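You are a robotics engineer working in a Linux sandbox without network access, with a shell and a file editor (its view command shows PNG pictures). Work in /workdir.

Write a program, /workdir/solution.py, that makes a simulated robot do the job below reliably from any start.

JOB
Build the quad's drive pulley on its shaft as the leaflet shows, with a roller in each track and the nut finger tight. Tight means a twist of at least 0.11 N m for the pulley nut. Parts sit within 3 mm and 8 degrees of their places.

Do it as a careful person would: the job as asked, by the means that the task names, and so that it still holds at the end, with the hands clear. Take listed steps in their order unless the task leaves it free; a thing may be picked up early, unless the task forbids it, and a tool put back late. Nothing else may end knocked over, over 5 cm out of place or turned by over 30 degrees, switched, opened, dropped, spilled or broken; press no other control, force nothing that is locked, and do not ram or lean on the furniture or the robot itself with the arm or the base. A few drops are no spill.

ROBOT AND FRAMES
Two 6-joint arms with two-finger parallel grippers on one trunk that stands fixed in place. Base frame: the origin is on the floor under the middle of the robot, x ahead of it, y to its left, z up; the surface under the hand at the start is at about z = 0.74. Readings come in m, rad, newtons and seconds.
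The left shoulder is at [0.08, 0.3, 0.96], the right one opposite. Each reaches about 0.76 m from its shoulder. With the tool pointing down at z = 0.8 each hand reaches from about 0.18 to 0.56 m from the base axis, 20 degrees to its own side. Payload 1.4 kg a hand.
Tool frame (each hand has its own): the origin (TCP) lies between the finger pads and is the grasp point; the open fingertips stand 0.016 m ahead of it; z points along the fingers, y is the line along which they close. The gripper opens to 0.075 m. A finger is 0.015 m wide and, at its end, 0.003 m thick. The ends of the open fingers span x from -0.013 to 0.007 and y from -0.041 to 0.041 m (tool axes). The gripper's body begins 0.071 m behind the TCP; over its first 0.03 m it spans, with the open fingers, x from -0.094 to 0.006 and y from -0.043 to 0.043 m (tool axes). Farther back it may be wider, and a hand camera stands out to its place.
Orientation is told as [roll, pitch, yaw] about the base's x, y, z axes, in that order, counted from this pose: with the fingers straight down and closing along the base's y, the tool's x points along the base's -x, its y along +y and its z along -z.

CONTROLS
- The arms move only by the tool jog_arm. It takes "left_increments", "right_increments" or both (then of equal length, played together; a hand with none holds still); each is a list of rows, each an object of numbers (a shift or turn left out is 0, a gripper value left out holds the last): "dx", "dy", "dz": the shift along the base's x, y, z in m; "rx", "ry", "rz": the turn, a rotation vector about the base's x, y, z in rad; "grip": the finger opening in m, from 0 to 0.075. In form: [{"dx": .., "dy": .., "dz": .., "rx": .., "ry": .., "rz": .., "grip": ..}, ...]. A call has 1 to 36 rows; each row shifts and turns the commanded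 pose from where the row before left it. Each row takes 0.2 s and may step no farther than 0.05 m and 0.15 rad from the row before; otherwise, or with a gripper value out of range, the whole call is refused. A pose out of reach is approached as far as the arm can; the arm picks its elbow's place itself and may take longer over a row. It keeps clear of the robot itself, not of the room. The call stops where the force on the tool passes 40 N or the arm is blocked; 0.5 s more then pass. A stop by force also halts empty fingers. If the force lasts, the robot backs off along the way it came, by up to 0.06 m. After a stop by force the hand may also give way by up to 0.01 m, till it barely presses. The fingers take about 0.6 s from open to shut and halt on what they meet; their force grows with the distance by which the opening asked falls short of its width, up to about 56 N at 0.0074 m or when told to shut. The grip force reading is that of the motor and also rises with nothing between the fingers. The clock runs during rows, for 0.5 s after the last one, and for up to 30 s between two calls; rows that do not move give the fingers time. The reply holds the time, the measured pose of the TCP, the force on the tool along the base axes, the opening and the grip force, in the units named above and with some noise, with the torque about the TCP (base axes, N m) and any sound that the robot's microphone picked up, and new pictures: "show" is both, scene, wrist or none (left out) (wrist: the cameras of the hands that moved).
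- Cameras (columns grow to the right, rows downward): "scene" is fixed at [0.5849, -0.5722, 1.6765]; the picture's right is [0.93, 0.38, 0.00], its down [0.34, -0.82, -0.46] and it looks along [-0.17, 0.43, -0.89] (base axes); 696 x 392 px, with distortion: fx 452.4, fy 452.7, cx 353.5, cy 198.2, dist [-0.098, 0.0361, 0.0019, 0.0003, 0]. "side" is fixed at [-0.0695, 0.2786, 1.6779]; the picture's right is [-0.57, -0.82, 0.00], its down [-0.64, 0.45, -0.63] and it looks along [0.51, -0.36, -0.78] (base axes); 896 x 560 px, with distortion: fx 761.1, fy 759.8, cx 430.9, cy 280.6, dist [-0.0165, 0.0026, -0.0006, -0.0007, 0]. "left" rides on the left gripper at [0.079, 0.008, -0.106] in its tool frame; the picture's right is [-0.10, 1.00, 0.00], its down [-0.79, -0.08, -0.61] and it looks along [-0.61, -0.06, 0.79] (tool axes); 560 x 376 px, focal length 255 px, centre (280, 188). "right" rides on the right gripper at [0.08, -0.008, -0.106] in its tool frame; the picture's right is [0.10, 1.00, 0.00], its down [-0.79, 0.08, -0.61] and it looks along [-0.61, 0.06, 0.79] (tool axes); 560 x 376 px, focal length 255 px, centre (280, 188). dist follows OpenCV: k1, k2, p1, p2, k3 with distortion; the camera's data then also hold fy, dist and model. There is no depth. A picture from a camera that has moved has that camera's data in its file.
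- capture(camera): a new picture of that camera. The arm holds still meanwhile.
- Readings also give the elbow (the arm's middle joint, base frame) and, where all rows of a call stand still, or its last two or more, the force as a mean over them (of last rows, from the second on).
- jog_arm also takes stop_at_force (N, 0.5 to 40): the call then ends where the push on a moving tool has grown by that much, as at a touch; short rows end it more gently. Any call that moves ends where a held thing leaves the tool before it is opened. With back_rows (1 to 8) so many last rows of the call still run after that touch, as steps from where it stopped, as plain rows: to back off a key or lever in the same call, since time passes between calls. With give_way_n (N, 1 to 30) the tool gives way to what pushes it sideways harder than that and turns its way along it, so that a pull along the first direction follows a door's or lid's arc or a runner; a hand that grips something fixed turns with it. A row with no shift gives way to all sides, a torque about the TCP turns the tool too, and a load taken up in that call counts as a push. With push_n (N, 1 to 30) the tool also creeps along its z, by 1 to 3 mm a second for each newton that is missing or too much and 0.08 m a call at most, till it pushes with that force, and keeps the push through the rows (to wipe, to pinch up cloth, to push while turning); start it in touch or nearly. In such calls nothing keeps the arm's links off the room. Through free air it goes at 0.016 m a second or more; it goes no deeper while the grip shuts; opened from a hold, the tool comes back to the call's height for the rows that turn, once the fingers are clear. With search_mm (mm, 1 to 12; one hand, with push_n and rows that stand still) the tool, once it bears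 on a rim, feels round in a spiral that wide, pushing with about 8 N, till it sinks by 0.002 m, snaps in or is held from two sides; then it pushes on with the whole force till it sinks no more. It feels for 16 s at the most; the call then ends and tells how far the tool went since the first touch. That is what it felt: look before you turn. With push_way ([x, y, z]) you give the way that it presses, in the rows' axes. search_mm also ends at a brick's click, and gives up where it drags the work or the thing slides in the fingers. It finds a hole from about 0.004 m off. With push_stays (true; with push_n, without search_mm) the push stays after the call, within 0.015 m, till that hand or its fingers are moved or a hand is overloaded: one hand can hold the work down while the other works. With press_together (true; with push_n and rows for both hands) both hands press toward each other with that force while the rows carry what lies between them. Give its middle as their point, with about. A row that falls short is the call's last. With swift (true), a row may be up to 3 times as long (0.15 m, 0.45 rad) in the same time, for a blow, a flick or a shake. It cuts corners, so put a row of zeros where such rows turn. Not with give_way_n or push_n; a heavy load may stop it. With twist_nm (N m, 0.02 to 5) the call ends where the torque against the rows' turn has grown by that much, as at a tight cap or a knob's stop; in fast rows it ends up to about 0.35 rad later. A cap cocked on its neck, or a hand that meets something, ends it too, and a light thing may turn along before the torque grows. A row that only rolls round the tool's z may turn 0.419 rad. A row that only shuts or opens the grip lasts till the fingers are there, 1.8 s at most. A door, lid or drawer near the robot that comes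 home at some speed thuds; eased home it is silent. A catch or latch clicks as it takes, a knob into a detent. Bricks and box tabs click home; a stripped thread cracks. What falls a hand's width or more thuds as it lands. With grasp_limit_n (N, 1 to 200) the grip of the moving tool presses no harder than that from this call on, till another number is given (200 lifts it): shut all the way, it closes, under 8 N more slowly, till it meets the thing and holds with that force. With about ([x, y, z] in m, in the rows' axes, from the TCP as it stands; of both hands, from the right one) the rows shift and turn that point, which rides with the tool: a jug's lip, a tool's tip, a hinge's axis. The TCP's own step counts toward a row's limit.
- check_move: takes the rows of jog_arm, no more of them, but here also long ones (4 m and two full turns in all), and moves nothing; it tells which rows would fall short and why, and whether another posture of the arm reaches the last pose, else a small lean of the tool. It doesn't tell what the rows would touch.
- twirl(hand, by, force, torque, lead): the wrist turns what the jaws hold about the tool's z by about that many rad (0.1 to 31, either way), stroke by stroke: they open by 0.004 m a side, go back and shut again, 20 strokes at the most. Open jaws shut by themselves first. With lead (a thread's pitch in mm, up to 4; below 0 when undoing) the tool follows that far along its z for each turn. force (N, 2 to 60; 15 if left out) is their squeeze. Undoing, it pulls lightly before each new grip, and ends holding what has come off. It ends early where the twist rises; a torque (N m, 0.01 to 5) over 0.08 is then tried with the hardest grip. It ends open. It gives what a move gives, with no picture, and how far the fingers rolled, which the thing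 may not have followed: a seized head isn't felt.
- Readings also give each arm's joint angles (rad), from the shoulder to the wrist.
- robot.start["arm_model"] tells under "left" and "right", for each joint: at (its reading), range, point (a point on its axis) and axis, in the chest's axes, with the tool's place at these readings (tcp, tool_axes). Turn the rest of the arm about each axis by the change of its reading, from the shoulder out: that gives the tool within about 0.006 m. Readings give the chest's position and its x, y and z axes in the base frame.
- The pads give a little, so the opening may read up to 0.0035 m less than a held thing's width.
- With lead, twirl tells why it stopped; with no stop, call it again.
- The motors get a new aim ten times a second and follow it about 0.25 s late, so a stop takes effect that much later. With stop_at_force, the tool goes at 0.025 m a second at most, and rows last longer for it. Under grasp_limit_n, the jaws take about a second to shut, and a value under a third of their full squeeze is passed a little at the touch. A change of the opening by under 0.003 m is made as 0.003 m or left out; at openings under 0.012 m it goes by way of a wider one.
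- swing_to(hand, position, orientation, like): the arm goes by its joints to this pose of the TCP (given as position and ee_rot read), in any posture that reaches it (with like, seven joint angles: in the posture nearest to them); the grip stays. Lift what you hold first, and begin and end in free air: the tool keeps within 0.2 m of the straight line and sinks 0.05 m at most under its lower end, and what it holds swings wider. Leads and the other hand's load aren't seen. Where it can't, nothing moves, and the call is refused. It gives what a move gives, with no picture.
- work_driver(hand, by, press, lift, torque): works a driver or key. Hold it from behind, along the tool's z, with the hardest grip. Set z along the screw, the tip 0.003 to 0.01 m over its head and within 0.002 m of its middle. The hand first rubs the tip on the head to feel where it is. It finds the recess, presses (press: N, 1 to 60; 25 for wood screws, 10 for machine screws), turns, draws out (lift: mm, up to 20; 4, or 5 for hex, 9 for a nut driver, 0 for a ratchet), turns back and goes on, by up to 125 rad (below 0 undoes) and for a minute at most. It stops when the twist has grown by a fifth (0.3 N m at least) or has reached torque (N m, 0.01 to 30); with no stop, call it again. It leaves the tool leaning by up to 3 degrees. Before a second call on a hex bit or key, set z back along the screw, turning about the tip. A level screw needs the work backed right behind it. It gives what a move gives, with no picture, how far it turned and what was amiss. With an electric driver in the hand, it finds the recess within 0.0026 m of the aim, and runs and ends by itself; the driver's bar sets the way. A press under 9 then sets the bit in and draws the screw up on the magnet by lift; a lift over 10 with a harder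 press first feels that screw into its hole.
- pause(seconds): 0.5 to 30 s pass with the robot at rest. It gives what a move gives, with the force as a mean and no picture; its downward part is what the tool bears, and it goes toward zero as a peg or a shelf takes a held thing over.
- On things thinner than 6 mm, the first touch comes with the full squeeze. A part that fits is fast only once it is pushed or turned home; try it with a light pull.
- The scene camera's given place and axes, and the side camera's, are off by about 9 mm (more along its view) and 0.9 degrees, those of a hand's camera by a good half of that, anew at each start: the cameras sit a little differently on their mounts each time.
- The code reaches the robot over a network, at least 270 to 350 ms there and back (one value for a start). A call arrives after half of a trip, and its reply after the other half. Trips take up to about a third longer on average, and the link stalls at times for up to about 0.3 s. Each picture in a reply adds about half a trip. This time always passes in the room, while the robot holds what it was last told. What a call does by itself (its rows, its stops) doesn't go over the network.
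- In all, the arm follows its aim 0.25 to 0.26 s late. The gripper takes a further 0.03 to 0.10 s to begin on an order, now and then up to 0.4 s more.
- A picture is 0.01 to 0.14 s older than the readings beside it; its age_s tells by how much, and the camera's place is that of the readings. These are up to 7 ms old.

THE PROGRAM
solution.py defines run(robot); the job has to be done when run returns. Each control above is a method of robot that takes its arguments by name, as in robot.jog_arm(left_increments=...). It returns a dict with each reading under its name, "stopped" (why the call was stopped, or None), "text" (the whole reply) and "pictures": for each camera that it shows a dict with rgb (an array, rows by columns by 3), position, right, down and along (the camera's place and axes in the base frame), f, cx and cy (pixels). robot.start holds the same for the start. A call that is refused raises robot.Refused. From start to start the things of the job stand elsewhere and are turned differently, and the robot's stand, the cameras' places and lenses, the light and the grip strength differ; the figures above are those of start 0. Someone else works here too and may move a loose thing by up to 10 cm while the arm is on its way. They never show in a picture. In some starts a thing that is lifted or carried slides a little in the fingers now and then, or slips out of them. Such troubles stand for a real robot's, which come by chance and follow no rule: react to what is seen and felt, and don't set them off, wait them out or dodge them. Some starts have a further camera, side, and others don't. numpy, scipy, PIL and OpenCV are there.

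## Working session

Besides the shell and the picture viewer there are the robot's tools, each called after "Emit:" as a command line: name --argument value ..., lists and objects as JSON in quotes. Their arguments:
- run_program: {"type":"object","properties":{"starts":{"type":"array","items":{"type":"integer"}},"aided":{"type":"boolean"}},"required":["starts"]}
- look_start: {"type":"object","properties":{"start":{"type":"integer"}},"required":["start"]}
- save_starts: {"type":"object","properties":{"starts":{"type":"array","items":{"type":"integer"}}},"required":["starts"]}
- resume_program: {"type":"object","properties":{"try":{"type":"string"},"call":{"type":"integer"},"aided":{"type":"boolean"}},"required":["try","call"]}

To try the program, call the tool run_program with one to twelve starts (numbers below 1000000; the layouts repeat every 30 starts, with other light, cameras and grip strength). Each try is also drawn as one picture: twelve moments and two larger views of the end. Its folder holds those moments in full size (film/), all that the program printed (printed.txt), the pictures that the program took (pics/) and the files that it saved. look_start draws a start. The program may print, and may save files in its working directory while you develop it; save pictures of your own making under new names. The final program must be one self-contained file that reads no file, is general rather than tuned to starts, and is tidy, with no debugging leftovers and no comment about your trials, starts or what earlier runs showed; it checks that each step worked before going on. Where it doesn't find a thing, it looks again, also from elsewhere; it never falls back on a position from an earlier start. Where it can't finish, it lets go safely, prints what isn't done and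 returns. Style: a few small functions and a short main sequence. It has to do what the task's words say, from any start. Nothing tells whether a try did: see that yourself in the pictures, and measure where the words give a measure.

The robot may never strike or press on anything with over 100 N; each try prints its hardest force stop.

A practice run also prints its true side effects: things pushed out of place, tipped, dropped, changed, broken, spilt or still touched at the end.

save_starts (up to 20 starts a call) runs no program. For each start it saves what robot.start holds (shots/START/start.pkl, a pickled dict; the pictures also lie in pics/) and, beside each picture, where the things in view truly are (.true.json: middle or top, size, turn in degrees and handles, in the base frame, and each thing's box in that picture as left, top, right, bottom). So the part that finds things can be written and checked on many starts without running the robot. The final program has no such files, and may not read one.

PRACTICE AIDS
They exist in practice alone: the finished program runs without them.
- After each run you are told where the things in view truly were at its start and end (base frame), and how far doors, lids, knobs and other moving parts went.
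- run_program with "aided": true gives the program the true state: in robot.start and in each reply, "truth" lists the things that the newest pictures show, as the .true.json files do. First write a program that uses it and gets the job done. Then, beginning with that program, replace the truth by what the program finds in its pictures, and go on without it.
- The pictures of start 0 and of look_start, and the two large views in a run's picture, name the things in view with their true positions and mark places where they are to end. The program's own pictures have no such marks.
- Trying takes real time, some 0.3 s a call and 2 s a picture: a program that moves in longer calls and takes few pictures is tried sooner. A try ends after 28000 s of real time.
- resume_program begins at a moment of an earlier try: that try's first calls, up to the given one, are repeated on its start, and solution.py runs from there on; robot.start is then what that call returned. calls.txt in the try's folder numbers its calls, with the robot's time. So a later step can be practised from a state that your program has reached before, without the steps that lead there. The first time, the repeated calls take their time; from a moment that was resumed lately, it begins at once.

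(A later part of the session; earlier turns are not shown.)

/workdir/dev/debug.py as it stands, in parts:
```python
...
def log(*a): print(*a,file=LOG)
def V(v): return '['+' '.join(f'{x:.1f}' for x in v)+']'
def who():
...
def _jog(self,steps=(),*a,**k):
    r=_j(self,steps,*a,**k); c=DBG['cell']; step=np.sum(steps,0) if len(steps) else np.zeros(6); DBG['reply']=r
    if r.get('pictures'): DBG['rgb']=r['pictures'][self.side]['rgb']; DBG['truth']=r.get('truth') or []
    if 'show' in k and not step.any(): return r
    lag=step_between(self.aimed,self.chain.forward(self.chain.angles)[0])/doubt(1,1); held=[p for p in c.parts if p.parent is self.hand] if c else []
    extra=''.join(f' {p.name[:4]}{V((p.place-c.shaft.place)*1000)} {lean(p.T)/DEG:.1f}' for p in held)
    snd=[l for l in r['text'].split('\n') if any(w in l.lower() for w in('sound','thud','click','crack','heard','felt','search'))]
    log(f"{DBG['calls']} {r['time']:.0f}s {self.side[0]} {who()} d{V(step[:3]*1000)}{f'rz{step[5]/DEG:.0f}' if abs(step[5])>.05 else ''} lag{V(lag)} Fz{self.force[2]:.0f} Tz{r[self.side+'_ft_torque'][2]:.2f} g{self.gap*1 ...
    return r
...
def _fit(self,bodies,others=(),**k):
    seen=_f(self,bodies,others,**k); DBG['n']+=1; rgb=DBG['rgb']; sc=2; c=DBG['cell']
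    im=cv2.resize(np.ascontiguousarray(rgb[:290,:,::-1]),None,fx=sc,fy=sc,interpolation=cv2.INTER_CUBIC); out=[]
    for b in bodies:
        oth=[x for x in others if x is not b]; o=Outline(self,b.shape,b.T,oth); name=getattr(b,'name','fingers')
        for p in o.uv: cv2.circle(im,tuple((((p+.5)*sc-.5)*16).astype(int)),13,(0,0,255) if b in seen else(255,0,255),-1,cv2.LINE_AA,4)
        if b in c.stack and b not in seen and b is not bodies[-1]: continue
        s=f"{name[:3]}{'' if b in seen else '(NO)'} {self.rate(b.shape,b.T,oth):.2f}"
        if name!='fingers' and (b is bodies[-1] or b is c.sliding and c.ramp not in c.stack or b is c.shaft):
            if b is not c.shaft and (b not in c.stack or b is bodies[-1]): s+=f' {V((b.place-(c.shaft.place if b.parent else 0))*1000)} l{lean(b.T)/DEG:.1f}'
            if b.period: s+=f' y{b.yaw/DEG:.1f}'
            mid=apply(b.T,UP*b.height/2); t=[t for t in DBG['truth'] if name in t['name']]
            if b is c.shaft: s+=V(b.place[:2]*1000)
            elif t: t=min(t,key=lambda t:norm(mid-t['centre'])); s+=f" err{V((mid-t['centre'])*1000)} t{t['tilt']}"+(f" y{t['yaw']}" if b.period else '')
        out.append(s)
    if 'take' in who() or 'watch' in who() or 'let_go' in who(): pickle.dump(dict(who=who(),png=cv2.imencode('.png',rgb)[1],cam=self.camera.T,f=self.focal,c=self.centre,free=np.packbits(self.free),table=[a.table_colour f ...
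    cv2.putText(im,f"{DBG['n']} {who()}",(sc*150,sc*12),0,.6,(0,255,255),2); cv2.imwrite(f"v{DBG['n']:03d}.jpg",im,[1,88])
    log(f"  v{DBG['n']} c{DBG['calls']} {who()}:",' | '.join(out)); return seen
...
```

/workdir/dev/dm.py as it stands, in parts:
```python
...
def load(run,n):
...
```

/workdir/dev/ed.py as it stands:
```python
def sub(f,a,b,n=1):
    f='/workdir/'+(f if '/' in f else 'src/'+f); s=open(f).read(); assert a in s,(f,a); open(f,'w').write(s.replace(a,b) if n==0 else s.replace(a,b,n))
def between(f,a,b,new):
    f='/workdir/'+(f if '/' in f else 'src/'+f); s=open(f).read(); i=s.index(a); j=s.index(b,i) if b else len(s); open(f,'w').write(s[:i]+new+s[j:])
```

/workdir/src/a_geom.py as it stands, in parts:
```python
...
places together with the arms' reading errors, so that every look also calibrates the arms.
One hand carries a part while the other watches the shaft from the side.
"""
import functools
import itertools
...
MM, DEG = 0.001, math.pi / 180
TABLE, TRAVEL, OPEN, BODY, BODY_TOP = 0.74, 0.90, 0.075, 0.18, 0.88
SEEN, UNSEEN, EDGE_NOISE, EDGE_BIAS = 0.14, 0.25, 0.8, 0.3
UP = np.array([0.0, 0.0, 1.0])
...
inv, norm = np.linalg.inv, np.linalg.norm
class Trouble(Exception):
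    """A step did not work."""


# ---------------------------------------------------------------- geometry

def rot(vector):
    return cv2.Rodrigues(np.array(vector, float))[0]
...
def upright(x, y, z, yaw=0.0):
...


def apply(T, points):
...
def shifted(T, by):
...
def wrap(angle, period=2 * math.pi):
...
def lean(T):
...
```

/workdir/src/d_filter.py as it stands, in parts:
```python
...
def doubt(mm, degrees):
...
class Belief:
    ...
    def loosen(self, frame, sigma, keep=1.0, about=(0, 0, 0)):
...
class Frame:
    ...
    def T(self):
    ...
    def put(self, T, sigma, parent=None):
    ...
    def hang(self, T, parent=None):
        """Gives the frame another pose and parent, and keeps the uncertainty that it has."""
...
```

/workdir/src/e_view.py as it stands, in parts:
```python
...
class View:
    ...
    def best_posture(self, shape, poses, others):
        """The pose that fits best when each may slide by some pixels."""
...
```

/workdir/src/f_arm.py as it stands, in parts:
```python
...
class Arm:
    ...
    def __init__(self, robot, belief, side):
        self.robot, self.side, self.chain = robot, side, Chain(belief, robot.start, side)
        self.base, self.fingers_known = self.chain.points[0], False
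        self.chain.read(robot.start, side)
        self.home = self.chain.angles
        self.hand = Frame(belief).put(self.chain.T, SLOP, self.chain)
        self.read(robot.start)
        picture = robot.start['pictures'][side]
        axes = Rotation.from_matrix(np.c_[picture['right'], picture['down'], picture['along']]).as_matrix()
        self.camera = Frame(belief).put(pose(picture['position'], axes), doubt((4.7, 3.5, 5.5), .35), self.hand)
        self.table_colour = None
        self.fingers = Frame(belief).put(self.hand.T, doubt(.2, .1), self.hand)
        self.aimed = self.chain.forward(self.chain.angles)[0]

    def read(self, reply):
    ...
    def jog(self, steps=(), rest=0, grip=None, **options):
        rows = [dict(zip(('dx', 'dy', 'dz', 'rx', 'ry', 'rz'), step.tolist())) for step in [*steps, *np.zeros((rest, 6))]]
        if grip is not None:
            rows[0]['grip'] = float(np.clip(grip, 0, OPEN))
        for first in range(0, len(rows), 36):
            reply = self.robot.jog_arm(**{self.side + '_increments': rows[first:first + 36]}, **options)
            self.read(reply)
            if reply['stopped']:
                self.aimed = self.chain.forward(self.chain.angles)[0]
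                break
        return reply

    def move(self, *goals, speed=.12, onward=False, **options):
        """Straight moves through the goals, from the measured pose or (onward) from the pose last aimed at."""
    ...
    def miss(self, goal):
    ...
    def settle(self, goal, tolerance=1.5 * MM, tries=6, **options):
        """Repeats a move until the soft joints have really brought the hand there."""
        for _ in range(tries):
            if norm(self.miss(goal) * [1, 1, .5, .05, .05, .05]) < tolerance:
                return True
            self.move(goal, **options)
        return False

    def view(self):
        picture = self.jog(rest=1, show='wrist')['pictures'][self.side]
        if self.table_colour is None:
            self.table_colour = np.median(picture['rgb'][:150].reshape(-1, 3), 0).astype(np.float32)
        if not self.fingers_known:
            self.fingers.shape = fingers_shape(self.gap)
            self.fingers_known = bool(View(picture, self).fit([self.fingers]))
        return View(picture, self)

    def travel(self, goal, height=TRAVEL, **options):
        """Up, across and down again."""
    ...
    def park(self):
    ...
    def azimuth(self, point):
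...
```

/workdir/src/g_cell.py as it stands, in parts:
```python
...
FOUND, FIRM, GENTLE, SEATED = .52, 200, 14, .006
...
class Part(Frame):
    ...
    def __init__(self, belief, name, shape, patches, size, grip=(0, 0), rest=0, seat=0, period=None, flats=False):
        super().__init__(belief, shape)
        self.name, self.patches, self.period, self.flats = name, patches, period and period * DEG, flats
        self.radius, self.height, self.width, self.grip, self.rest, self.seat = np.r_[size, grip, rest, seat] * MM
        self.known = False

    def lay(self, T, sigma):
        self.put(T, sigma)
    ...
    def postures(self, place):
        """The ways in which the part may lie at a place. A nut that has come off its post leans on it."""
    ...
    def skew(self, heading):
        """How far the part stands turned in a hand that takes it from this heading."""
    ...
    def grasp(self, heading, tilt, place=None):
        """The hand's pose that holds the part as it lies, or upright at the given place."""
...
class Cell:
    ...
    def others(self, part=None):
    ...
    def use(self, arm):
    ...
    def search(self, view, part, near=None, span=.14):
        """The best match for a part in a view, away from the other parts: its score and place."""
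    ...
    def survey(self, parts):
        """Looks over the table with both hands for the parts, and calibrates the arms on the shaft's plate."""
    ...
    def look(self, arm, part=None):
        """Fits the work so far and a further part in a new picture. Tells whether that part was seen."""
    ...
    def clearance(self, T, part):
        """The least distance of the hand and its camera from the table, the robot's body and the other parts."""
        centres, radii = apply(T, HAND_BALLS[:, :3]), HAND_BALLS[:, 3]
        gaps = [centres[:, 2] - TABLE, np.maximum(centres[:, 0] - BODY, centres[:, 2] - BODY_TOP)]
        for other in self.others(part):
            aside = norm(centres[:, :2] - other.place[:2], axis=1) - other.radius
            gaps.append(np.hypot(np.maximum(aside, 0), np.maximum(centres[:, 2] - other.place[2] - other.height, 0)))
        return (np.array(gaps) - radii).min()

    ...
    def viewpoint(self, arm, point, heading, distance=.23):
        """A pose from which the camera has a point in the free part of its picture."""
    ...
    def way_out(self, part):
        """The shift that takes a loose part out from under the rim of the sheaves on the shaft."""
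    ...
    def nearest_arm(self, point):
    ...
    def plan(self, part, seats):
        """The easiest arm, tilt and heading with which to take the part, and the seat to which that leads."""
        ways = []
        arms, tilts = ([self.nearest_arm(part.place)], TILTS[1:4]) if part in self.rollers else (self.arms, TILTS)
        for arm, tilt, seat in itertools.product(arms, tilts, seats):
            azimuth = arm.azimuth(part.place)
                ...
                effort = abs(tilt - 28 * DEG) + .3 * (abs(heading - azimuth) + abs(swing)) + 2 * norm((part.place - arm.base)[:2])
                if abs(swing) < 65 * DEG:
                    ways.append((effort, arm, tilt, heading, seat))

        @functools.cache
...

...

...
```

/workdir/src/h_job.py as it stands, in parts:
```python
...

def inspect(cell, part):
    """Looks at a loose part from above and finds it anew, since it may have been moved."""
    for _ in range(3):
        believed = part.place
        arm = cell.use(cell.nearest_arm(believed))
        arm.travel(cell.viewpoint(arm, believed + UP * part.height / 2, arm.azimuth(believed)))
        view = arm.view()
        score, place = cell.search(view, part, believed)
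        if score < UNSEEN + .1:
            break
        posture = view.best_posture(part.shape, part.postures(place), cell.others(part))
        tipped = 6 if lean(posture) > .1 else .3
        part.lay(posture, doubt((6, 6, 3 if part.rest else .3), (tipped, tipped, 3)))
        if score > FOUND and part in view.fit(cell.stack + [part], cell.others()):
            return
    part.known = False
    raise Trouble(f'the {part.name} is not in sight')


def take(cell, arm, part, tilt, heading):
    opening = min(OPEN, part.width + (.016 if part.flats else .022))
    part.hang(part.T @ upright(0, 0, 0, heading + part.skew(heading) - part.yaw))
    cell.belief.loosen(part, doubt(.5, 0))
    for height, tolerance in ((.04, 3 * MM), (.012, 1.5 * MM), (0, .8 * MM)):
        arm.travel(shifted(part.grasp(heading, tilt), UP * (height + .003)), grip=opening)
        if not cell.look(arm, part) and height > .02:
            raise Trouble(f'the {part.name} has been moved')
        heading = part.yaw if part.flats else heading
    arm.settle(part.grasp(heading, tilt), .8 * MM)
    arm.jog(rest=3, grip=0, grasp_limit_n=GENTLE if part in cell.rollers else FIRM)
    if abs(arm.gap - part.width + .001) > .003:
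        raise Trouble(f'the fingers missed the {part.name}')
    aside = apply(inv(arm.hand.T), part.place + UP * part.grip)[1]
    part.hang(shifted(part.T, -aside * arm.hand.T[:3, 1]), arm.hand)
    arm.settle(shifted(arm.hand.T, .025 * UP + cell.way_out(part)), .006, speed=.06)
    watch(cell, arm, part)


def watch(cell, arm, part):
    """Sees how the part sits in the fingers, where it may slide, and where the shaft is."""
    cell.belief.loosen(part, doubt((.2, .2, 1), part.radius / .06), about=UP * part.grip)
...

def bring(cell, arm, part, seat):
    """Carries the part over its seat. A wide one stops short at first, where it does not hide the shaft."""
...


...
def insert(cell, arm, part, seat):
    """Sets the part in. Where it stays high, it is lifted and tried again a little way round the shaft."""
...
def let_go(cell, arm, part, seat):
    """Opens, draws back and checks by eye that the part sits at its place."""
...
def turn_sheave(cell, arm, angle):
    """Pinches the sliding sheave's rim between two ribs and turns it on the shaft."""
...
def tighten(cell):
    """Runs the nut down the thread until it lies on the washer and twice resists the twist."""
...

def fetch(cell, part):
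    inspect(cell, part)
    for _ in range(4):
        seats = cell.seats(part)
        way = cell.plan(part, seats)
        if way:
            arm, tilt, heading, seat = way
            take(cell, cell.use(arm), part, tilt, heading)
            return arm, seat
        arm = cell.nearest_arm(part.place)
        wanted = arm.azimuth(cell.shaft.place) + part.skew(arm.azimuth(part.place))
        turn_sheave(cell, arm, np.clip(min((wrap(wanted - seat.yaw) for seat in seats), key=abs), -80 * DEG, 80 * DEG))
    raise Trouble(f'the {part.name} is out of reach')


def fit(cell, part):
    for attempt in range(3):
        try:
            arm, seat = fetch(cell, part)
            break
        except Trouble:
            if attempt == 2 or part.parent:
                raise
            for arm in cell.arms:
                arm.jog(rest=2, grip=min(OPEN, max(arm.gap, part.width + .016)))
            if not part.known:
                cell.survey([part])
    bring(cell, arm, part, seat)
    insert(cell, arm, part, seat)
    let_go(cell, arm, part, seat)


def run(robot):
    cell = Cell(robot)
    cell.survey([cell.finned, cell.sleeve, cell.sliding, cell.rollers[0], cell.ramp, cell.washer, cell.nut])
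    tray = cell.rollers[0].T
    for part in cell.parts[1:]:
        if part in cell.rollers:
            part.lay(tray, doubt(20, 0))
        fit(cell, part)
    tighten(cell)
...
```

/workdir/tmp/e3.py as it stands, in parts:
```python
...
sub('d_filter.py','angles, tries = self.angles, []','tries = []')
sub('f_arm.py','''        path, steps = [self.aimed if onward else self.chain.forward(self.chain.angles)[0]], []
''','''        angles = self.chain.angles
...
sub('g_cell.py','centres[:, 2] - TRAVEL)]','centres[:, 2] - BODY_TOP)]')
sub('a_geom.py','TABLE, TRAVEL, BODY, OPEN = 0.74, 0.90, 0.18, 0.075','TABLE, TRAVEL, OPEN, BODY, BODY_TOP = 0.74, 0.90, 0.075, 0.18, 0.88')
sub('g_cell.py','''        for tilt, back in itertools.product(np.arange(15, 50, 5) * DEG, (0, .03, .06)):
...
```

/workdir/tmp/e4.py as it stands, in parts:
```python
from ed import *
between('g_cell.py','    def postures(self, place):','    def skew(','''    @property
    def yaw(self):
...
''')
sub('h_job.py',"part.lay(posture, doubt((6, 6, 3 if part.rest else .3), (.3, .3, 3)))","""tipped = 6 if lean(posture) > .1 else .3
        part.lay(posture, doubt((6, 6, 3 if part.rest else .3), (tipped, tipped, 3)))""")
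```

```bash
cd /workdir && cat > tmp/e5.py <<'E'
from ed import *
sub('a_geom.py','''    """A step did not work."""
''','''    """A step did not work."""


class Slipped(Trouble):
    """A part has left the fingers."""
''')
sub('f_arm.py','''        self.table_colour = None
''','''        self.table_colour = self.load = None
''')
sub('f_arm.py','''            rows[0]['grip'] = float(np.clip(grip, 0, OPEN))
''','''            rows[0]['grip'], self.load = float(np.clip(grip, 0, OPEN)), None
''')
sub('f_arm.py','''            if reply['stopped']:
''','''            if self.load and self.gap < self.load.width - .005:
                lost, self.load = self.load, None
                raise Slipped(f'the {lost.name} has slipped out')
            if reply['stopped']:
''')
between('f_arm.py','        for _ in range(tries):','    def view(','''        for _ in range(tries):
            if norm(self.miss(goal) * [1, 1, .5, .05, .05, .05]) < tolerance or self.force[2] > 25:
                break
            self.move(goal, **options)

''')
sub('f_arm.py','''        for _ in range(tries):''','''        for _ in range(tries):''')
sub('g_cell.py','''        self.known = False

''','''        self.known, self.taken_at, self.tried = False, None, []

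''')
sub('g_cell.py','gaps = [centres[:, 2] - TABLE, ','gaps = [centres[:, 2] + 2 * radii * (radii < .01) - TABLE, ')
sub('g_cell.py','''                if abs(swing) < 65 * DEG:
                    ways.append((effort, arm''','''                if abs(swing) < 65 * DEG:
                    ways.append((effort + .2 * part.tried.count((arm, tilt)), arm''')
between('h_job.py','def inspect','def bring','''def inspect(cell, part):
    """Looks at a loose part from above and finds it anew, since it may have been moved."""
    for turn in (0, 0, .5, -.5):
        believed = part.place
        arm = cell.use(cell.nearest_arm(believed))
        arm.travel(cell.viewpoint(arm, believed + UP * part.height / 2, arm.azimuth(believed) + turn))
        view = arm.view()
        score, place = cell.search(view, part, believed)
        if score > UNSEEN + .1:
            posture = view.best_posture(part.shape, part.postures(place), cell.others(part))
            tipped = 6 if lean(posture) > .1 else .3
            part.lay(posture, doubt((6, 6, 5 if part.rest else .3), (tipped, tipped, 3)))
            if score > FOUND - .1 * bool(turn) and part in view.fit(cell.stack + [part], cell.others()):
                return
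    part.known = False
    raise Trouble(f'the {part.name} is not in sight')


def take(cell, arm, part, tilt, heading):
    """Comes down on a part in three steps with a look after each, grips it and lifts it."""
    part.tried.append((arm, tilt))
    part.hang(part.T @ upright(0, 0, 0, heading + part.skew(heading) - part.yaw))
    cell.belief.loosen(part, doubt(.5, 0))
    for height in (.043, .015, .003):
        arm.travel(shifted(part.grasp(heading, tilt), UP * height), grip=part.width + (.016 if part.flats else .022))
        if not cell.look(arm, part) and height > .02:
            raise Trouble(f'the {part.name} has been moved')
        heading = part.yaw if part.flats else heading
    arm.settle(part.grasp(heading, tilt), .8 * MM, 4)
    arm.jog(rest=3, grip=0, grasp_limit_n=GENTLE if part in cell.rollers else FIRM)
    if abs(arm.gap - part.width + .001) > .003:
        raise Trouble(f'the fingers missed the {part.name}')
    aside = apply(inv(arm.hand.T), apply(part.T, UP * part.grip))[1]
    part.hang(shifted(part.T, -aside * arm.hand.T[:3, 1]), arm.hand)
    arm.load, part.taken_at = part, shifted(arm.hand.T, cell.way_out(part))
    arm.settle(shifted(part.taken_at, .025 * UP), .006, speed=.06)
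    watch(cell, arm, part)


def watch(cell, arm, part):
    """Sees how the part sits in the fingers, where it may slide, and where the shaft is."""
    cell.belief.loosen(part, doubt((.2, .2, 1), part.radius / .06), about=UP * part.grip)
    view = arm.view()
    if part not in view.fit(cell.stack + [part], cell.others()) and part not in cell.rollers:
        cell.belief.loosen(part, doubt((1.5, 1.5, 3), 5), about=UP * part.grip)
        if not view.fit([part], cell.others()):
            raise Trouble(f'the {part.name} has shifted in the fingers')
    if abs(lean(part.local) - 180 * DEG + part.tried[-1][1]) > 12 * DEG:
        raise Trouble(f'the {part.name} has tipped in the fingers')


''')
between('h_job.py','def fetch',None,'''def fetch(cell, part):
    """Finds and takes the part. Where no hand could bring it to a seat, the sliding sheave is turned first."""
    if not part.known:
        cell.survey([part])
    if not part.known:
        raise Trouble(f'the {part.name} is nowhere in sight')
    inspect(cell, part)
    for _ in range(4):
        seats = cell.seats(part)
        way = cell.plan(part, seats)
        if way:
            arm, tilt, heading, seat = way
            take(cell, cell.use(arm), part, tilt, heading)
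            return arm, seat
        if seats[0].parent is not cell.sliding:
            break
        arm = cell.nearest_arm(part.place)
        wanted = arm.azimuth(cell.shaft.place) + part.skew(arm.azimuth(part.place))
        turn_sheave(cell, arm, np.clip(min((wrap(wanted - seat.yaw) for seat in seats), key=abs), -80 * DEG, 80 * DEG))
    raise Trouble(f'the {part.name} is out of reach')


def free_hands(cell, part):
    """Sets a held part back where it was taken, and opens and raises the hands."""
    for arm in cell.arms:
        if arm.load:
            with contextlib.suppress(Slipped):
                arm.travel(shifted(part.taken_at, .02 * UP), TRAVEL + .03)
                arm.settle(part.taken_at, .003, 3, speed=.03, grasp_limit_n=GENTLE)
        if arm.hand.place[2] < TRAVEL or part.parent is arm.hand:
            arm.jog(rest=2, grip=arm.gap + .012)
            if part.parent is arm.hand:
                part.hang(part.T)
            arm.move(shifted(arm.hand.T, .03 * UP))
    part.put(upright(*part.place[:2], TABLE + part.rest), doubt(20, 0))


def fit(cell, part):
    """Fetches a part and sets it in its place, starting over where a step fails."""
    for _ in range(5):
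        try:
            arm, seat = fetch(cell, part)
            bring(cell, arm, part, seat)
            with contextlib.suppress(Slipped):
                insert(cell, arm, part, seat)
            return let_go(cell, arm, part, seat)
        except Trouble as trouble:
            print(f'Starting over, since {trouble}.')
            free_hands(cell, part)
    raise Trouble(f'the {part.name} could not be fitted')


def build(cell, left):
    cell.survey([cell.finned, cell.sleeve, cell.sliding, cell.rollers[0], cell.ramp, cell.washer, cell.nut])
    tray = cell.rollers[0].T if cell.rollers[0].known else None
    while left:
        if left[0] in cell.rollers and tray is not None:
            left[0].lay(tray, doubt(20, 0))
        fit(cell, left[0])
        del left[0]
    tighten(cell)


def run(robot):
    cell = Cell(robot)
    left = cell.parts[1:]
    try:
        build(cell, left)
        print('The pulley is built and its nut is tight.')
    except (Trouble, robot.Refused) as trouble:
        print(f'Stopped, since {trouble}. Not done:', ', '.join([part.name for part in left] + ['tightening the nut']))
    for arm in cell.arms:
        with contextlib.suppress(Trouble, robot.Refused):
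            arm.jog(rest=2, grip=max(arm.gap, .033))
            arm.park()
''')
sub('a_geom.py','import functools','import contextlib\nimport functools')
sub('a_geom.py','One hand carries a part while the other watches the shaft from the side.','The hand that carries a part sees both the part and the shaft, and lets it down by feel.')
sub('dev/debug.py',"    if 'show' in k and not step.any(): return r\n","""    if c and r.get('pictures'):
        K=DBG.setdefault('K',[(t['name'],np.array(t['centre'])) for t in self.robot.start.get('truth') or []])
        for t in DBG['truth']:
            p=np.array(t['centre']); old=[q for n,q in K if n==t['name']]
            if p[2]<.772 and not any(q.parent in[a.hand for a in c.arms] for q in c.parts) and not any(norm(p-q)<.004 for q in old):
                K.append((t['name'],p))
                if old and (len(old)>=6 or 'roller' not in t['name']): log('MOVED',t['name'],V(p*1000),'tilt',t['tilt'],'from',V(min(old,key=lambda q:norm(p-q))*1000))
    if 'show' in k and not step.any(): return r
""")
sub('dev/debug.py',"if 'take' in who() or 'watch' in who() or 'let_go' in who():","if 'take' in who() or 'watch' in who() or 'behold' in who() or 'inspect' in who():")
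E
PYTHONPATH=dev python tmp/e5.py; dev/mk; cat > dev/sm <<'E'
#!/usr/bin/env python
# summary of runs: attempts per part, troubles, moved things
import sys,glob,re
for d in sorted(glob.glob('/workdir/runs/'+sys.argv[1]),key=lambda d:(d.split('/')[-1][:3],int(re.findall(r'start(\d+)',d)[0]))):
    L=open(d+'/log.txt').read().split('\n'); out=[]; ev=[]
    for l in L:
        if l.startswith('SAVED') : out.append([l.split()[1][:3],1,0,0])
        elif re.match(r'\d+ \d+s . \S*insert d',l): out[-1][1]+=1
        elif 'wriggle d' in l: out[-1][2]+=1
        if re.match(r'\d+ .*(limit at|thud|crack|blocked)',l): ev.append(l[:40]+'..'+l[l.find('stopped') if 'stopped' in l else -80:][:90])
        if l.startswith(('TROUBLE','MOVED')) or 'Error' in l: ev.append(f'[{out[-1][0] if out else ""}] '+l[:110])
    print(d.split('_')[-1],' '.join(f"{n}{a if a>1 else ''}{'w%d'%w if w else ''}" for n,a,w,_ in out),*['\n     '+e for e in ev[:7]])
E
chmod +x dev/sm; dev/sm '036_start*'
```

```text
1303 solution.py
start0 fin 
     [fin] TROUBLE there is no room to look inspect/viewpoint 
     [fin] TROUBLE there is no room to look inspect/viewpoint 
     [fin] TROUBLE there is no room to look inspect/viewpoint
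start1 fin sle sli rol rol 
     [rol] TROUBLE a pose is out of reach lower/line_up
start8 fin sle sli rol2 rol rol rol rol rol ram wasw1 nut 
     [rol] TROUBLE the roller is not in sight inspect 
     [nut] TROUBLE a pose is out of reach tighten/stroke
start10 fin sle sli rol rol rol rol rol rol ram wasw1 nut2 
     [nut] TROUBLE the fingers missed the nut tighten/stroke
start13 fin2w5 slew6 sli rol rol2 rol rol rol2 rol2 ram was2w2 nut2 end 
     686 1054s r tuck/lower d[-0.1 -0.0 -5.0]..stopped in row 1 (right hand): the force on the tool passed its limit at 40 N (the reading
start14 fin sle 
     [sle] TROUBLE the sleeve has been moved take 
     [sle] TROUBLE the sleeve has been moved take 
     [sle] TROUBLE the sleeve has been moved take
start15 fin sle sli2 rol rol 
     [rol] TROUBLE a pose is out of reach lower/line_up
start18 fin sle sli rol rol rol2 rol rol2 rol2 ram 
     [ram] TROUBLE the ramp plate does not sit at its place let_go
```

Emit:
run_program --starts '[32,39,50,54,44,45,30,31]' --aided true

```text
start 32: the program ran to its end; ended at 1223 s after 751 calls; force stops 0; side effects: none; picture: runs/038_start32/film.png
truly, at the start (base frame, m): finned sheave middle [0.639, -0.136, 0.755], turned -179.0 degrees; pulley sleeve middle [0.497, 0.347, 0.76], turned 107.0 degrees; sliding sheave middle [0.554, 0.189, 0.759], turned 57.0 degrees; roller weight middle [0.455, -0.131, 0.757], turned 0.0 degrees; roller weight middle [0.455, -0.175, 0.757], turned 0.0 degrees; roller weight middle [0.455, -0.219, 0.757], turned 0.0 degrees; roller weight middle [0.499, -0.131, 0.757], turned 0.0 degrees; roller weight middle [0.499, -0.175, 0.757], turned 0.0 degrees; roller weight middle [0.499, -0.219, 0.757], turned 0.0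 degrees; ramp plate middle [0.33, 0.007, 0.752], turned 114.0 degrees; pulley washer middle [0.468, -0.297, 0.758], turned -90.0 degrees; pulley nut middle [0.463, -0.335, 0.757], turned -90.0 degrees
truly, at the end (base frame, m): finned sheave middle [0.498, 0.0, 0.777], turned -166.0 degrees; pulley sleeve middle [0.499, 0.0, 0.812], turned 14.0 degrees; sliding sheave middle [0.499, 0.0, 0.811], turned 159.0 degrees; roller weight middle [0.523, -0.01, 0.815], turned -22.0 degrees; roller weight middle [0.479, -0.016, 0.815], turned -141.0 degrees; roller weight middle [0.519, 0.016, 0.815], turned 38.0 degrees; roller weight middle [0.495, 0.026, 0.815], turned 98.0 degrees; roller weight middle [0.475, 0.009, 0.815], turned 159.0 degrees; roller weight middle [0.502, -0.027, 0.815], turned -81.0 degrees; ramp plate middle [0.498, 0.0, 0.83], turned 158.0 degrees; pulley washer middle [0.498, -0.001, 0.845], turned -60.0 degrees; pulley nut middle [0.498, 0.0, 0.852], turned -104.0 degrees
The pulley is built and its nut is tight.

start 39: the program ran to its end; ended at 986 s after 682 calls; force stops 0; side effects: none; picture: runs/038_start39/film.png
truly, at the start (base frame, m): finned sheave middle [0.531, 0.203, 0.755], turned -110.0 degrees; pulley sleeve middle [0.473, 0.388, 0.76], turned 88.0 degrees; sliding sheave middle [0.638, 0.053, 0.759], turned 5.0 degrees; roller weight middle [0.455, -0.131, 0.757], turned 0.0 degrees; roller weight middle [0.455, -0.175, 0.757], turned 0.0 degrees; roller weight middle [0.455, -0.219, 0.757], turned 0.0 degrees; roller weight middle [0.499, -0.131, 0.757], turned 0.0 degrees; roller weight middle [0.499, -0.175, 0.757], turned 0.0 degrees; roller weight middle [0.499, -0.219, 0.757],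 turned 0.0 degrees; ramp plate middle [0.628, -0.134, 0.752], turned -102.0 degrees; pulley washer middle [0.468, -0.297, 0.758], turned -90.0 degrees; pulley nut middle [0.467, -0.337, 0.757], turned -88.0 degrees
truly, at the end (base frame, m): finned sheave middle [0.498, 0.0, 0.777], turned -129.0 degrees; pulley sleeve middle [0.498, 0.0, 0.812], turned 11.0 degrees; sliding sheave middle [0.497, 0.0, 0.811], turned 132.0 degrees; roller weight middle [0.489, -0.024, 0.815], turned -107.0 degrees; roller weight middle [0.48, 0.019, 0.815], turned 131.0 degrees; roller weight middle [0.471, -0.005, 0.815], turned 12.0 degrees; roller weight middle [0.514, -0.019, 0.815], turned -48.0 degrees; roller weight middle [0.506, 0.025, 0.815], turned 72.0 degrees; roller weight middle [0.523, 0.005, 0.815], turned 12.0 degrees; ramp plate middle [0.498, 0.0, 0.83], turned -109.0 degrees; pulley washer middle [0.497, 0.0, 0.845], turned -15.0 degrees; pulley nut middle [0.469, -0.339, 0.758], turned -89.0 degrees
Starting over, since the nut is out of reach.
Starting over, since the nut has tipped in the fingers.
Starting over, since the nut has been moved.
Starting over, since the nut has been moved.
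Starting over, since the nut is out of reach.
Stopped, since the nut could not be fitted. Not done: nut, tightening the nut

start 50: the program ran to its end; ended at 337 s after 224 calls; force stops 0; side effects: none; picture: runs/038_start50/film.png
truly, at the start (base frame, m): finned sheave middle [0.374, 0.155, 0.755], turned -116.0 degrees; pulley sleeve middle [0.545, 0.179, 0.76], turned -122.0 degrees; sliding sheave middle [0.491, 0.406, 0.759], turned -146.0 degrees; roller weight middle [0.505, -0.081, 0.757], turned 0.0 degrees; roller weight middle [0.505, -0.125, 0.757], turned 0.0 degrees; roller weight middle [0.505, -0.169, 0.757], turned 0.0 degrees; roller weight middle [0.549, -0.081, 0.757], turned 0.0 degrees; roller weight middle [0.549, -0.125, 0.757], turned 0.0 degrees; roller weight middle [0.549, -0.169, 0.757], turned 0.0 degrees; ramp plate middle [0.397, -0.002, 0.752], turned -12.0 degrees; pulley washer middle [0.518, -0.247, 0.758], turned -90.0 degrees; pulley nut middle [0.519, -0.287, 0.757], turned -102.0 degrees
truly, at the end (base frame, m): finned sheave middle [0.548, 0.05, 0.777], turned -120.0 degrees; pulley sleeve middle [0.548, 0.05, 0.812], turned -138.0 degrees; sliding sheave middle [0.491, 0.406, 0.759], turned -146.0 degrees; roller weight middle [0.505, -0.081, 0.757], turned 0.0 degrees; roller weight middle [0.505, -0.125, 0.757], turned 0.0 degrees; roller weight middle [0.505, -0.169, 0.757], turned 0.0 degrees; roller weight middle [0.549, -0.081, 0.757], turned 0.0 degrees; roller weight middle [0.549, -0.125, 0.757], turned 0.0 degrees; roller weight middle [0.549, -0.169, 0.757], turned 0.0 degrees; ramp plate middle [0.397, -0.002, 0.752], turned -12.0 degrees; pulley washer middle [0.518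, -0.247, 0.758], turned -90.0 degrees; pulley nut middle [0.519, -0.287, 0.757], turned -102.0 degrees
Starting over, since the sliding sheave is nowhere in sight.
Starting over, since the sliding sheave is nowhere in sight.
Starting over, since the sliding sheave is nowhere in sight.
Starting over, since the sliding sheave is nowhere in sight.
Starting over, since the sliding sheave is nowhere in sight.
Stopped, since the sliding sheave could not be fitted. Not done: sliding sheave, roller, roller, roller, roller, roller, roller, ramp plate, washer, nut, tightening the nut

start 54: the program ran to its end; ended at 1217 s after 752 calls; force stops 0; side effects: none; picture: runs/038_start54/film.png
truly, at the start (base frame, m): finned sheave middle [0.491, 0.257, 0.755], turned -94.0 degrees; pulley sleeve middle [0.397, 0.066, 0.76], turned 150.0 degrees; sliding sheave middle [0.46, 0.404, 0.759], turned -84.0 degrees; roller weight middle [0.455, -0.031, 0.757], turned 0.0 degrees; roller weight middle [0.455, -0.075, 0.757], turned 0.0 degrees; roller weight middle [0.455, -0.119, 0.757], turned 0.0 degrees; roller weight middle [0.499, -0.031, 0.757], turned 0.0 degrees; roller weight middle [0.499, -0.075, 0.757], turned 0.0 degrees; roller weight middle [0.499, -0.119, 0.757], turned 0.0 degrees; ramp plate middle [0.603, -0.143, 0.752], turned 74.0 degrees; pulley washer middle [0.468, -0.197, 0.758], turned -90.0 degrees; pulley nut middle [0.46, -0.235, 0.756], turned -93.0 degrees
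truly, at the end (base frame, m): finned sheave middle [0.498, 0.1, 0.777], turned -116.0 degrees; pulley sleeve middle [0.498, 0.1, 0.812], turned -147.0 degrees; sliding sheave middle [0.498, 0.1, 0.811], turned 161.0 degrees; roller weight middle [0.493, 0.126, 0.815], turned 99.0 degrees; roller weight middle [0.479, 0.083, 0.815], turned -140.0 degrees; roller weight middle [0.503, 0.075, 0.815], turned -79.0 degrees; roller weight middle [0.517, 0.117, 0.815], turned 41.0 degrees; roller weight middle [0.474, 0.109, 0.815], turned 161.0 degrees; roller weight middle [0.522, 0.092, 0.815], turned -19.0 degrees; ramp plate middle [0.498, 0.1, 0.83], turned 161.0 degrees; pulley washer middle [0.497, 0.1, 0.845], turned -58.0 degrees; pulley nut middle [0.498, 0.1, 0.852], turned -76.0 degrees
Starting over, since the ramp plate has been moved.
The pulley is built and its nut is tight.

start 44: the program ran to its end; ended at 1180 s after 851 calls; force stops 0; side effects: none; picture: runs/038_start44/film.png
truly, at the start (base frame, m): finned sheave middle [0.436, 0.087, 0.755], turned -109.0 degrees; pulley sleeve middle [0.682, -0.117, 0.76], turned 114.0 degrees; sliding sheave middle [0.566, 0.298, 0.759], turned -69.0 degrees; roller weight middle [0.505, -0.231, 0.757], turned 0.0 degrees; roller weight middle [0.505, -0.275, 0.757], turned 0.0 degrees; roller weight middle [0.505, -0.319, 0.757], turned 0.0 degrees; roller weight middle [0.549, -0.231, 0.757], turned 0.0 degrees; roller weight middle [0.549, -0.275, 0.757], turned 0.0 degrees; roller weight middle [0.549, -0.319, 0.757], turned 0.0 degrees; ramp plate middle [0.742, -0.309, 0.752], turned 151.0 degrees; pulley washer middle [0.518, -0.397, 0.758], turned -90.0 degrees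; pulley nut middle [0.518, -0.453, 0.761], turned -90.0 degrees
truly, at the end (base frame, m): finned sheave middle [0.548, -0.1, 0.777], turned -141.0 degrees; pulley sleeve middle [0.548, -0.1, 0.812], turned 122.0 degrees; sliding sheave middle [0.548, -0.1, 0.811], turned 53.0 degrees; roller weight middle [0.559, -0.124, 0.815], turned 113.0 degrees; roller weight middle [0.523, -0.097, 0.815], turned 172.0 degrees; roller weight middle [0.538, -0.076, 0.815], turned 112.0 degrees; roller weight middle [0.565, -0.079, 0.815], turned 53.0 degrees; roller weight middle [0.532, -0.12, 0.815], turned 53.0 degrees; roller weight middle [0.575, -0.103, 0.815], turned -7.0 degrees; ramp plate middle [0.742, -0.309, 0.752], turned 151.0 degrees; pulley washer middle [0.518, -0.397, 0.758], turned -90.0 degrees; pulley nut middle [0.518, -0.453, 0.761], turned -90.0 degrees
Starting over, since the finned sheave has been moved.
Starting over, since the sleeve has shifted in the fingers.
Starting over, since the sleeve has shifted in the fingers.
Starting over, since the ramp plate is out of reach.
Starting over, since the ramp plate is out of reach.
Starting over, since the ramp plate is out of reach.
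Starting over, since the ramp plate is out of reach.
Starting over, since the ramp plate is out of reach.
Stopped, since the ramp plate could not be fitted. Not done: ramp plate, washer, nut, tightening the nut

start 45: the program ran to its end; ended at 1179 s after 804 calls; force stops 0; side effects: none; picture: runs/038_start45/film.png
truly, at the start (base frame, m): finned sheave middle [0.444, 0.232, 0.755], turned 92.0 degrees; pulley sleeve middle [0.48, 0.073, 0.76], turned -13.0 degrees; sliding sheave middle [0.431, -0.065, 0.759], turned 40.0 degrees; roller weight middle [0.505, -0.181, 0.757], turned 0.0 degrees; roller weight middle [0.505, -0.225, 0.757], turned 0.0 degrees; roller weight middle [0.505, -0.269, 0.757], turned 0.0 degrees; roller weight middle [0.549, -0.181, 0.757], turned 0.0 degrees; roller weight middle [0.549, -0.225, 0.757], turned 0.0 degrees; roller weight middle [0.549, -0.269, 0.757], turned 0.0 degrees; ramp plate middle [0.745, -0.216, 0.752], turned -33.0 degrees; pulley washer middle [0.518, -0.347, 0.758], turned -90.0 degrees; pulley nut middle [0.518, -0.403, 0.761], turned -90.0 degrees
truly, at the end (base frame, m): finned sheave middle [0.548, -0.05, 0.777], turned 73.0 degrees; pulley sleeve middle [0.548, -0.051, 0.812], turned 57.0 degrees; sliding sheave middle [0.548, -0.051, 0.811], turned -132.0 degrees; roller weight middle [0.573, -0.056, 0.815], turned -12.0 degrees; roller weight middle [0.522, -0.045, 0.815], turned -13.0 degrees; roller weight middle [0.566, -0.032, 0.815], turned -132.0 degrees; roller weight middle [0.531, -0.069, 0.815], turned -132.0 degrees; roller weight middle [0.556, -0.076, 0.815], turned -72.0 degrees; roller weight middle [0.541, -0.025, 0.815], turned 108.0 degrees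; ramp plate middle [0.745, -0.216, 0.752], turned -33.0 degrees; pulley washer middle [0.518, -0.347, 0.758], turned -90.0 degrees; pulley nut middle [0.518, -0.403, 0.761], turned -90.0 degrees
Starting over, since the sleeve has been moved.
Starting over, since the sleeve is not in sight.
Starting over, since the ramp plate is out of reach.
Starting over, since the ramp plate is out of reach.
Starting over, since the ramp plate is out of reach.
Starting over, since the ramp plate is out of reach.
Starting over, since the ramp plate is out of reach.
Stopped, since the ramp plate could not be fitted. Not done: ramp plate, washer, nut, tightening the nut

start 30: the program ran to its end; ended at 1202 s after 784 calls; force stops 0; side effects: none; picture: runs/038_start30/film.png
truly, at the start (base frame, m): finned sheave middle [0.262, -0.067, 0.755], turned 99.0 degrees; pulley sleeve middle [0.431, 0.247, 0.76], turned -31.0 degrees; sliding sheave middle [0.494, 0.05, 0.759], turned 72.0 degrees; roller weight middle [0.405, -0.231, 0.757], turned 0.0 degrees; roller weight middle [0.405, -0.275, 0.757], turned 0.0 degrees; roller weight middle [0.405, -0.319, 0.757], turned 0.0 degrees; roller weight middle [0.449, -0.231, 0.757], turned 0.0 degrees; roller weight middle [0.449, -0.275, 0.757], turned 0.0 degrees; roller weight middle [0.449, -0.319, 0.757], turned 0.0 degrees; ramp plate middle [0.591, -0.316, 0.752], turned 152.0 degrees; pulley washer middle [0.418, -0.397, 0.758], turned -90.0 degrees; pulley nut middle [0.418, -0.453, 0.761], turned -90.0 degrees
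truly, at the end (base frame, m): finned sheave middle [0.448, -0.1, 0.777], turned 50.0 degrees; pulley sleeve middle [0.448, -0.099, 0.812], turned -15.0 degrees; sliding sheave middle [0.448, -0.099, 0.811], turned -39.0 degrees; roller weight middle [0.452, -0.073, 0.815], turned 80.0 degrees; roller weight middle [0.469, -0.116, 0.815], turned -39.0 degrees; roller weight middle [0.424, -0.109, 0.815], turned -159.0 degrees; roller weight middle [0.472, -0.09, 0.815], turned 21.0 degrees; roller weight middle [0.444, -0.124, 0.815], turned -100.0 degrees; roller weight middle [0.427, -0.083, 0.815], turned 141.0 degrees; ramp plate middle [0.448, -0.1, 0.83], turned -159.0 degrees; pulley washer middle [0.448, -0.1, 0.845], turned -47.0 degrees; pulley nut middle [0.448, -0.1, 0.852], turned -30.0 degrees
Starting over, since the ramp plate has been moved.
Starting over, since the nut has shifted in the fingers.
The pulley is built and its nut is tight.

start 31: the program ran to its end; ended at 1111 s after 770 calls; force stops 0; side effects: none; picture: runs/038_start31/film.png
truly, at the start (base frame, m): finned sheave middle [0.487, 0.387, 0.755], turned 43.0 degrees; pulley sleeve middle [0.387, 0.062, 0.76], turned -26.0 degrees; sliding sheave middle [0.601, 0.017, 0.759], turned -89.0 degrees; roller weight middle [0.455, -0.131, 0.757], turned 0.0 degrees; roller weight middle [0.455, -0.175, 0.757], turned 0.0 degrees; roller weight middle [0.455, -0.219, 0.757], turned 0.0 degrees; roller weight middle [0.499, -0.131, 0.757], turned 0.0 degrees; roller weight middle [0.499, -0.175, 0.757], turned 0.0 degrees; roller weight middle [0.499, -0.219, 0.757], turned 0.0 degrees; ramp plate middle [0.605, -0.347, 0.752], turned -19.0 degrees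; pulley washer middle [0.468, -0.297, 0.758], turned -90.0 degrees; pulley nut middle [0.469, -0.353, 0.761], turned -92.0 degrees
truly, at the end (base frame, m): finned sheave middle [0.498, 0.0, 0.777], turned 8.0 degrees; pulley sleeve middle [0.498, 0.0, 0.812], turned -52.0 degrees; sliding sheave middle [0.498, 0.0, 0.811], turned 63.0 degrees; roller weight middle [0.485, 0.022, 0.815], turned 123.0 degrees; roller weight middle [0.486, -0.023, 0.815], turned -118.0 degrees; roller weight middle [0.513, -0.022, 0.815], turned 123.0 degrees; roller weight middle [0.51, 0.023, 0.815], turned -117.0 degrees; roller weight middle [0.472, -0.001, 0.815], turned -177.0 degrees; roller weight middle [0.524, 0.001, 0.815], turned 3.0 degrees; ramp plate middle [0.498, 0.0, 0.83], turned 62.0 degrees; pulley washer middle [0.497, -0.001, 0.845], turned -60.0 degrees; pulley nut middle [0.478, -0.352, 0.758], turned -66.0 degrees
Starting over, since the nut has shifted in the fingers.
Starting over, since the nut has shifted in the fingers.
Starting over, since the nut is not in sight.
Starting over, since the nut is nowhere in sight.
Starting over, since the nut is nowhere in sight.
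Stopped, since the nut could not be fitted. Not done: nut, tightening the nut
```

```bash
cd /workdir; dev/sm '038_start*' | grep -v "out of reach\|nowhere"; for s in 54 30 44 45; do echo "-- $s"; grep -B7 "TROUBLE.*moved" runs/038_start$s/log.txt | grep "  v\|PLAN" | cut -c1-220; done
```

```text
start30 fin sle sli2w2 rol rol rol rol rol rol ram was nut end 
     [ram] MOVED ramp plate [544.0 -355.0 752.0] tilt 0 from [591.0 -316.0 752.0] 
     [ram] TROUBLE the ramp plate has been moved build/take 
     [nut] TROUBLE the nut has shifted in the fingers take/watch
start31 fin2 sle sli rol2 rol2 rol rol rol2 rol ram wasw2 nut3 end 
     [nut] TROUBLE the nut has shifted in the fingers line_up/watch 
     [nut] MOVED pulley nut [478.0 -357.0 758.0] tilt 49 from [469.0 -353.0 761.0] 
     [nut] TROUBLE the nut has shifted in the fingers line_up/watch 
     [nut] MOVED pulley nut [478.0 -352.0 758.0] tilt 49 from [478.0 -357.0 758.0] 
     [nut] TROUBLE the nut is not in sight build/inspect 
start32 fin sle sliw1 rol rol rol rol rol rol ram wasw1 nut end
start39 fin slew2 sli rol2 rol2 rol rol rol2 rol2 ram wasw1 nut2 end 
     [nut] TROUBLE the nut has tipped in the fingers line_up/watch 
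     [nut] TROUBLE the nut has been moved build/take 
     [nut] TROUBLE the nut has been moved build/take 
     [nut] TROUBLE the nut could not be fitted build
start44 fin3w3 slew2 sli2w4 rol rol rol rol rol rol ram end 
     [fin] MOVED finned sheave [489.0 120.0 755.0] tilt 0 from [436.0 87.0 755.0] 
     [fin] TROUBLE the finned sheave has been moved build/take 
     [sle] TROUBLE the sleeve has shifted in the fingers take/watch 
     [sle] TROUBLE the sleeve has shifted in the fingers take/watch 
start45 fin2 sle sli rol rol2 rol rol rol rol ram end 
     [sle] MOVED pulley sleeve [461.0 156.0 760.0] tilt 0 from [480.0 73.0 760.0] 
     [sle] TROUBLE the sleeve has been moved build/take 
     [sle] TROUBLE the sleeve is not in sight build/inspect 
start50 finw1 sle sli end 
     [sli] TROUBLE the sliding sheave could not be fitted build
start54 fin sle sli rol2 rol rol rol rol rol ram was nut end 
     [ram] MOVED ramp plate [581.0 -192.0 752.0] tilt 0 from [603.0 -143.0 752.0] 
     [ram] TROUBLE the ramp plate has been moved build/take
-- 54
  v112 c490 build/inspect: sha 0.28[498.9 110.6] | fin 0.00 | sli 0.32 y-47.3 err[1.1 10.8 0.2] t0 y161.0 | ram 0.35 [609.8 -131.1 740.0] l0.1 y105.0 err[6.8 11.9 0.5] t0 y74.0
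PLAN ramp plate [609.8 -131.1 740.0] right [40.0 47.1 14.8]
  v113 c493 build/take: sha 0.22[498.9 110.6] | fin 0.10 | sle 0.08 | ram(NO) 0.00 [609.8 -131.1 740.0] l0.1 y105.0 err[28.8 60.8 0.5] t0 y74.0
-- 30
  v111 c496 build/inspect: ram 0.38 [592.2 -325.9 739.9] l0.1 y60.7 err[1.2 -9.9 0.4] t0 y152.0
PLAN ramp plate [592.2 -325.9 739.9] right [30.0 -17.8 30.9]
  v112 c500 build/take: ram(NO) 0.00 [592.2 -325.9 739.9] l0.1 y60.7 err[48.2 29.1 0.4] t0 y154.0
-- 44
PLAN finned sheave [428.5 87.6 740.1] right [30.0 46.4 14.7]
  v12 c26 build/take: fin(NO) 0.00 [428.5 87.6 740.1] l0.4 err[-60.6 -32.3 0.1] t0
-- 45
PLAN sleeve [480.3 70.0 740.0] right [30.0 41.3 29.6]
  v23 c111 build/take: sha 0.00[548.8 -54.7] | fin 0.56 | sle(NO) -0.01 [480.6 70.4 740.0] l0.1 err[19.6 -85.7 -0.0] t0
```

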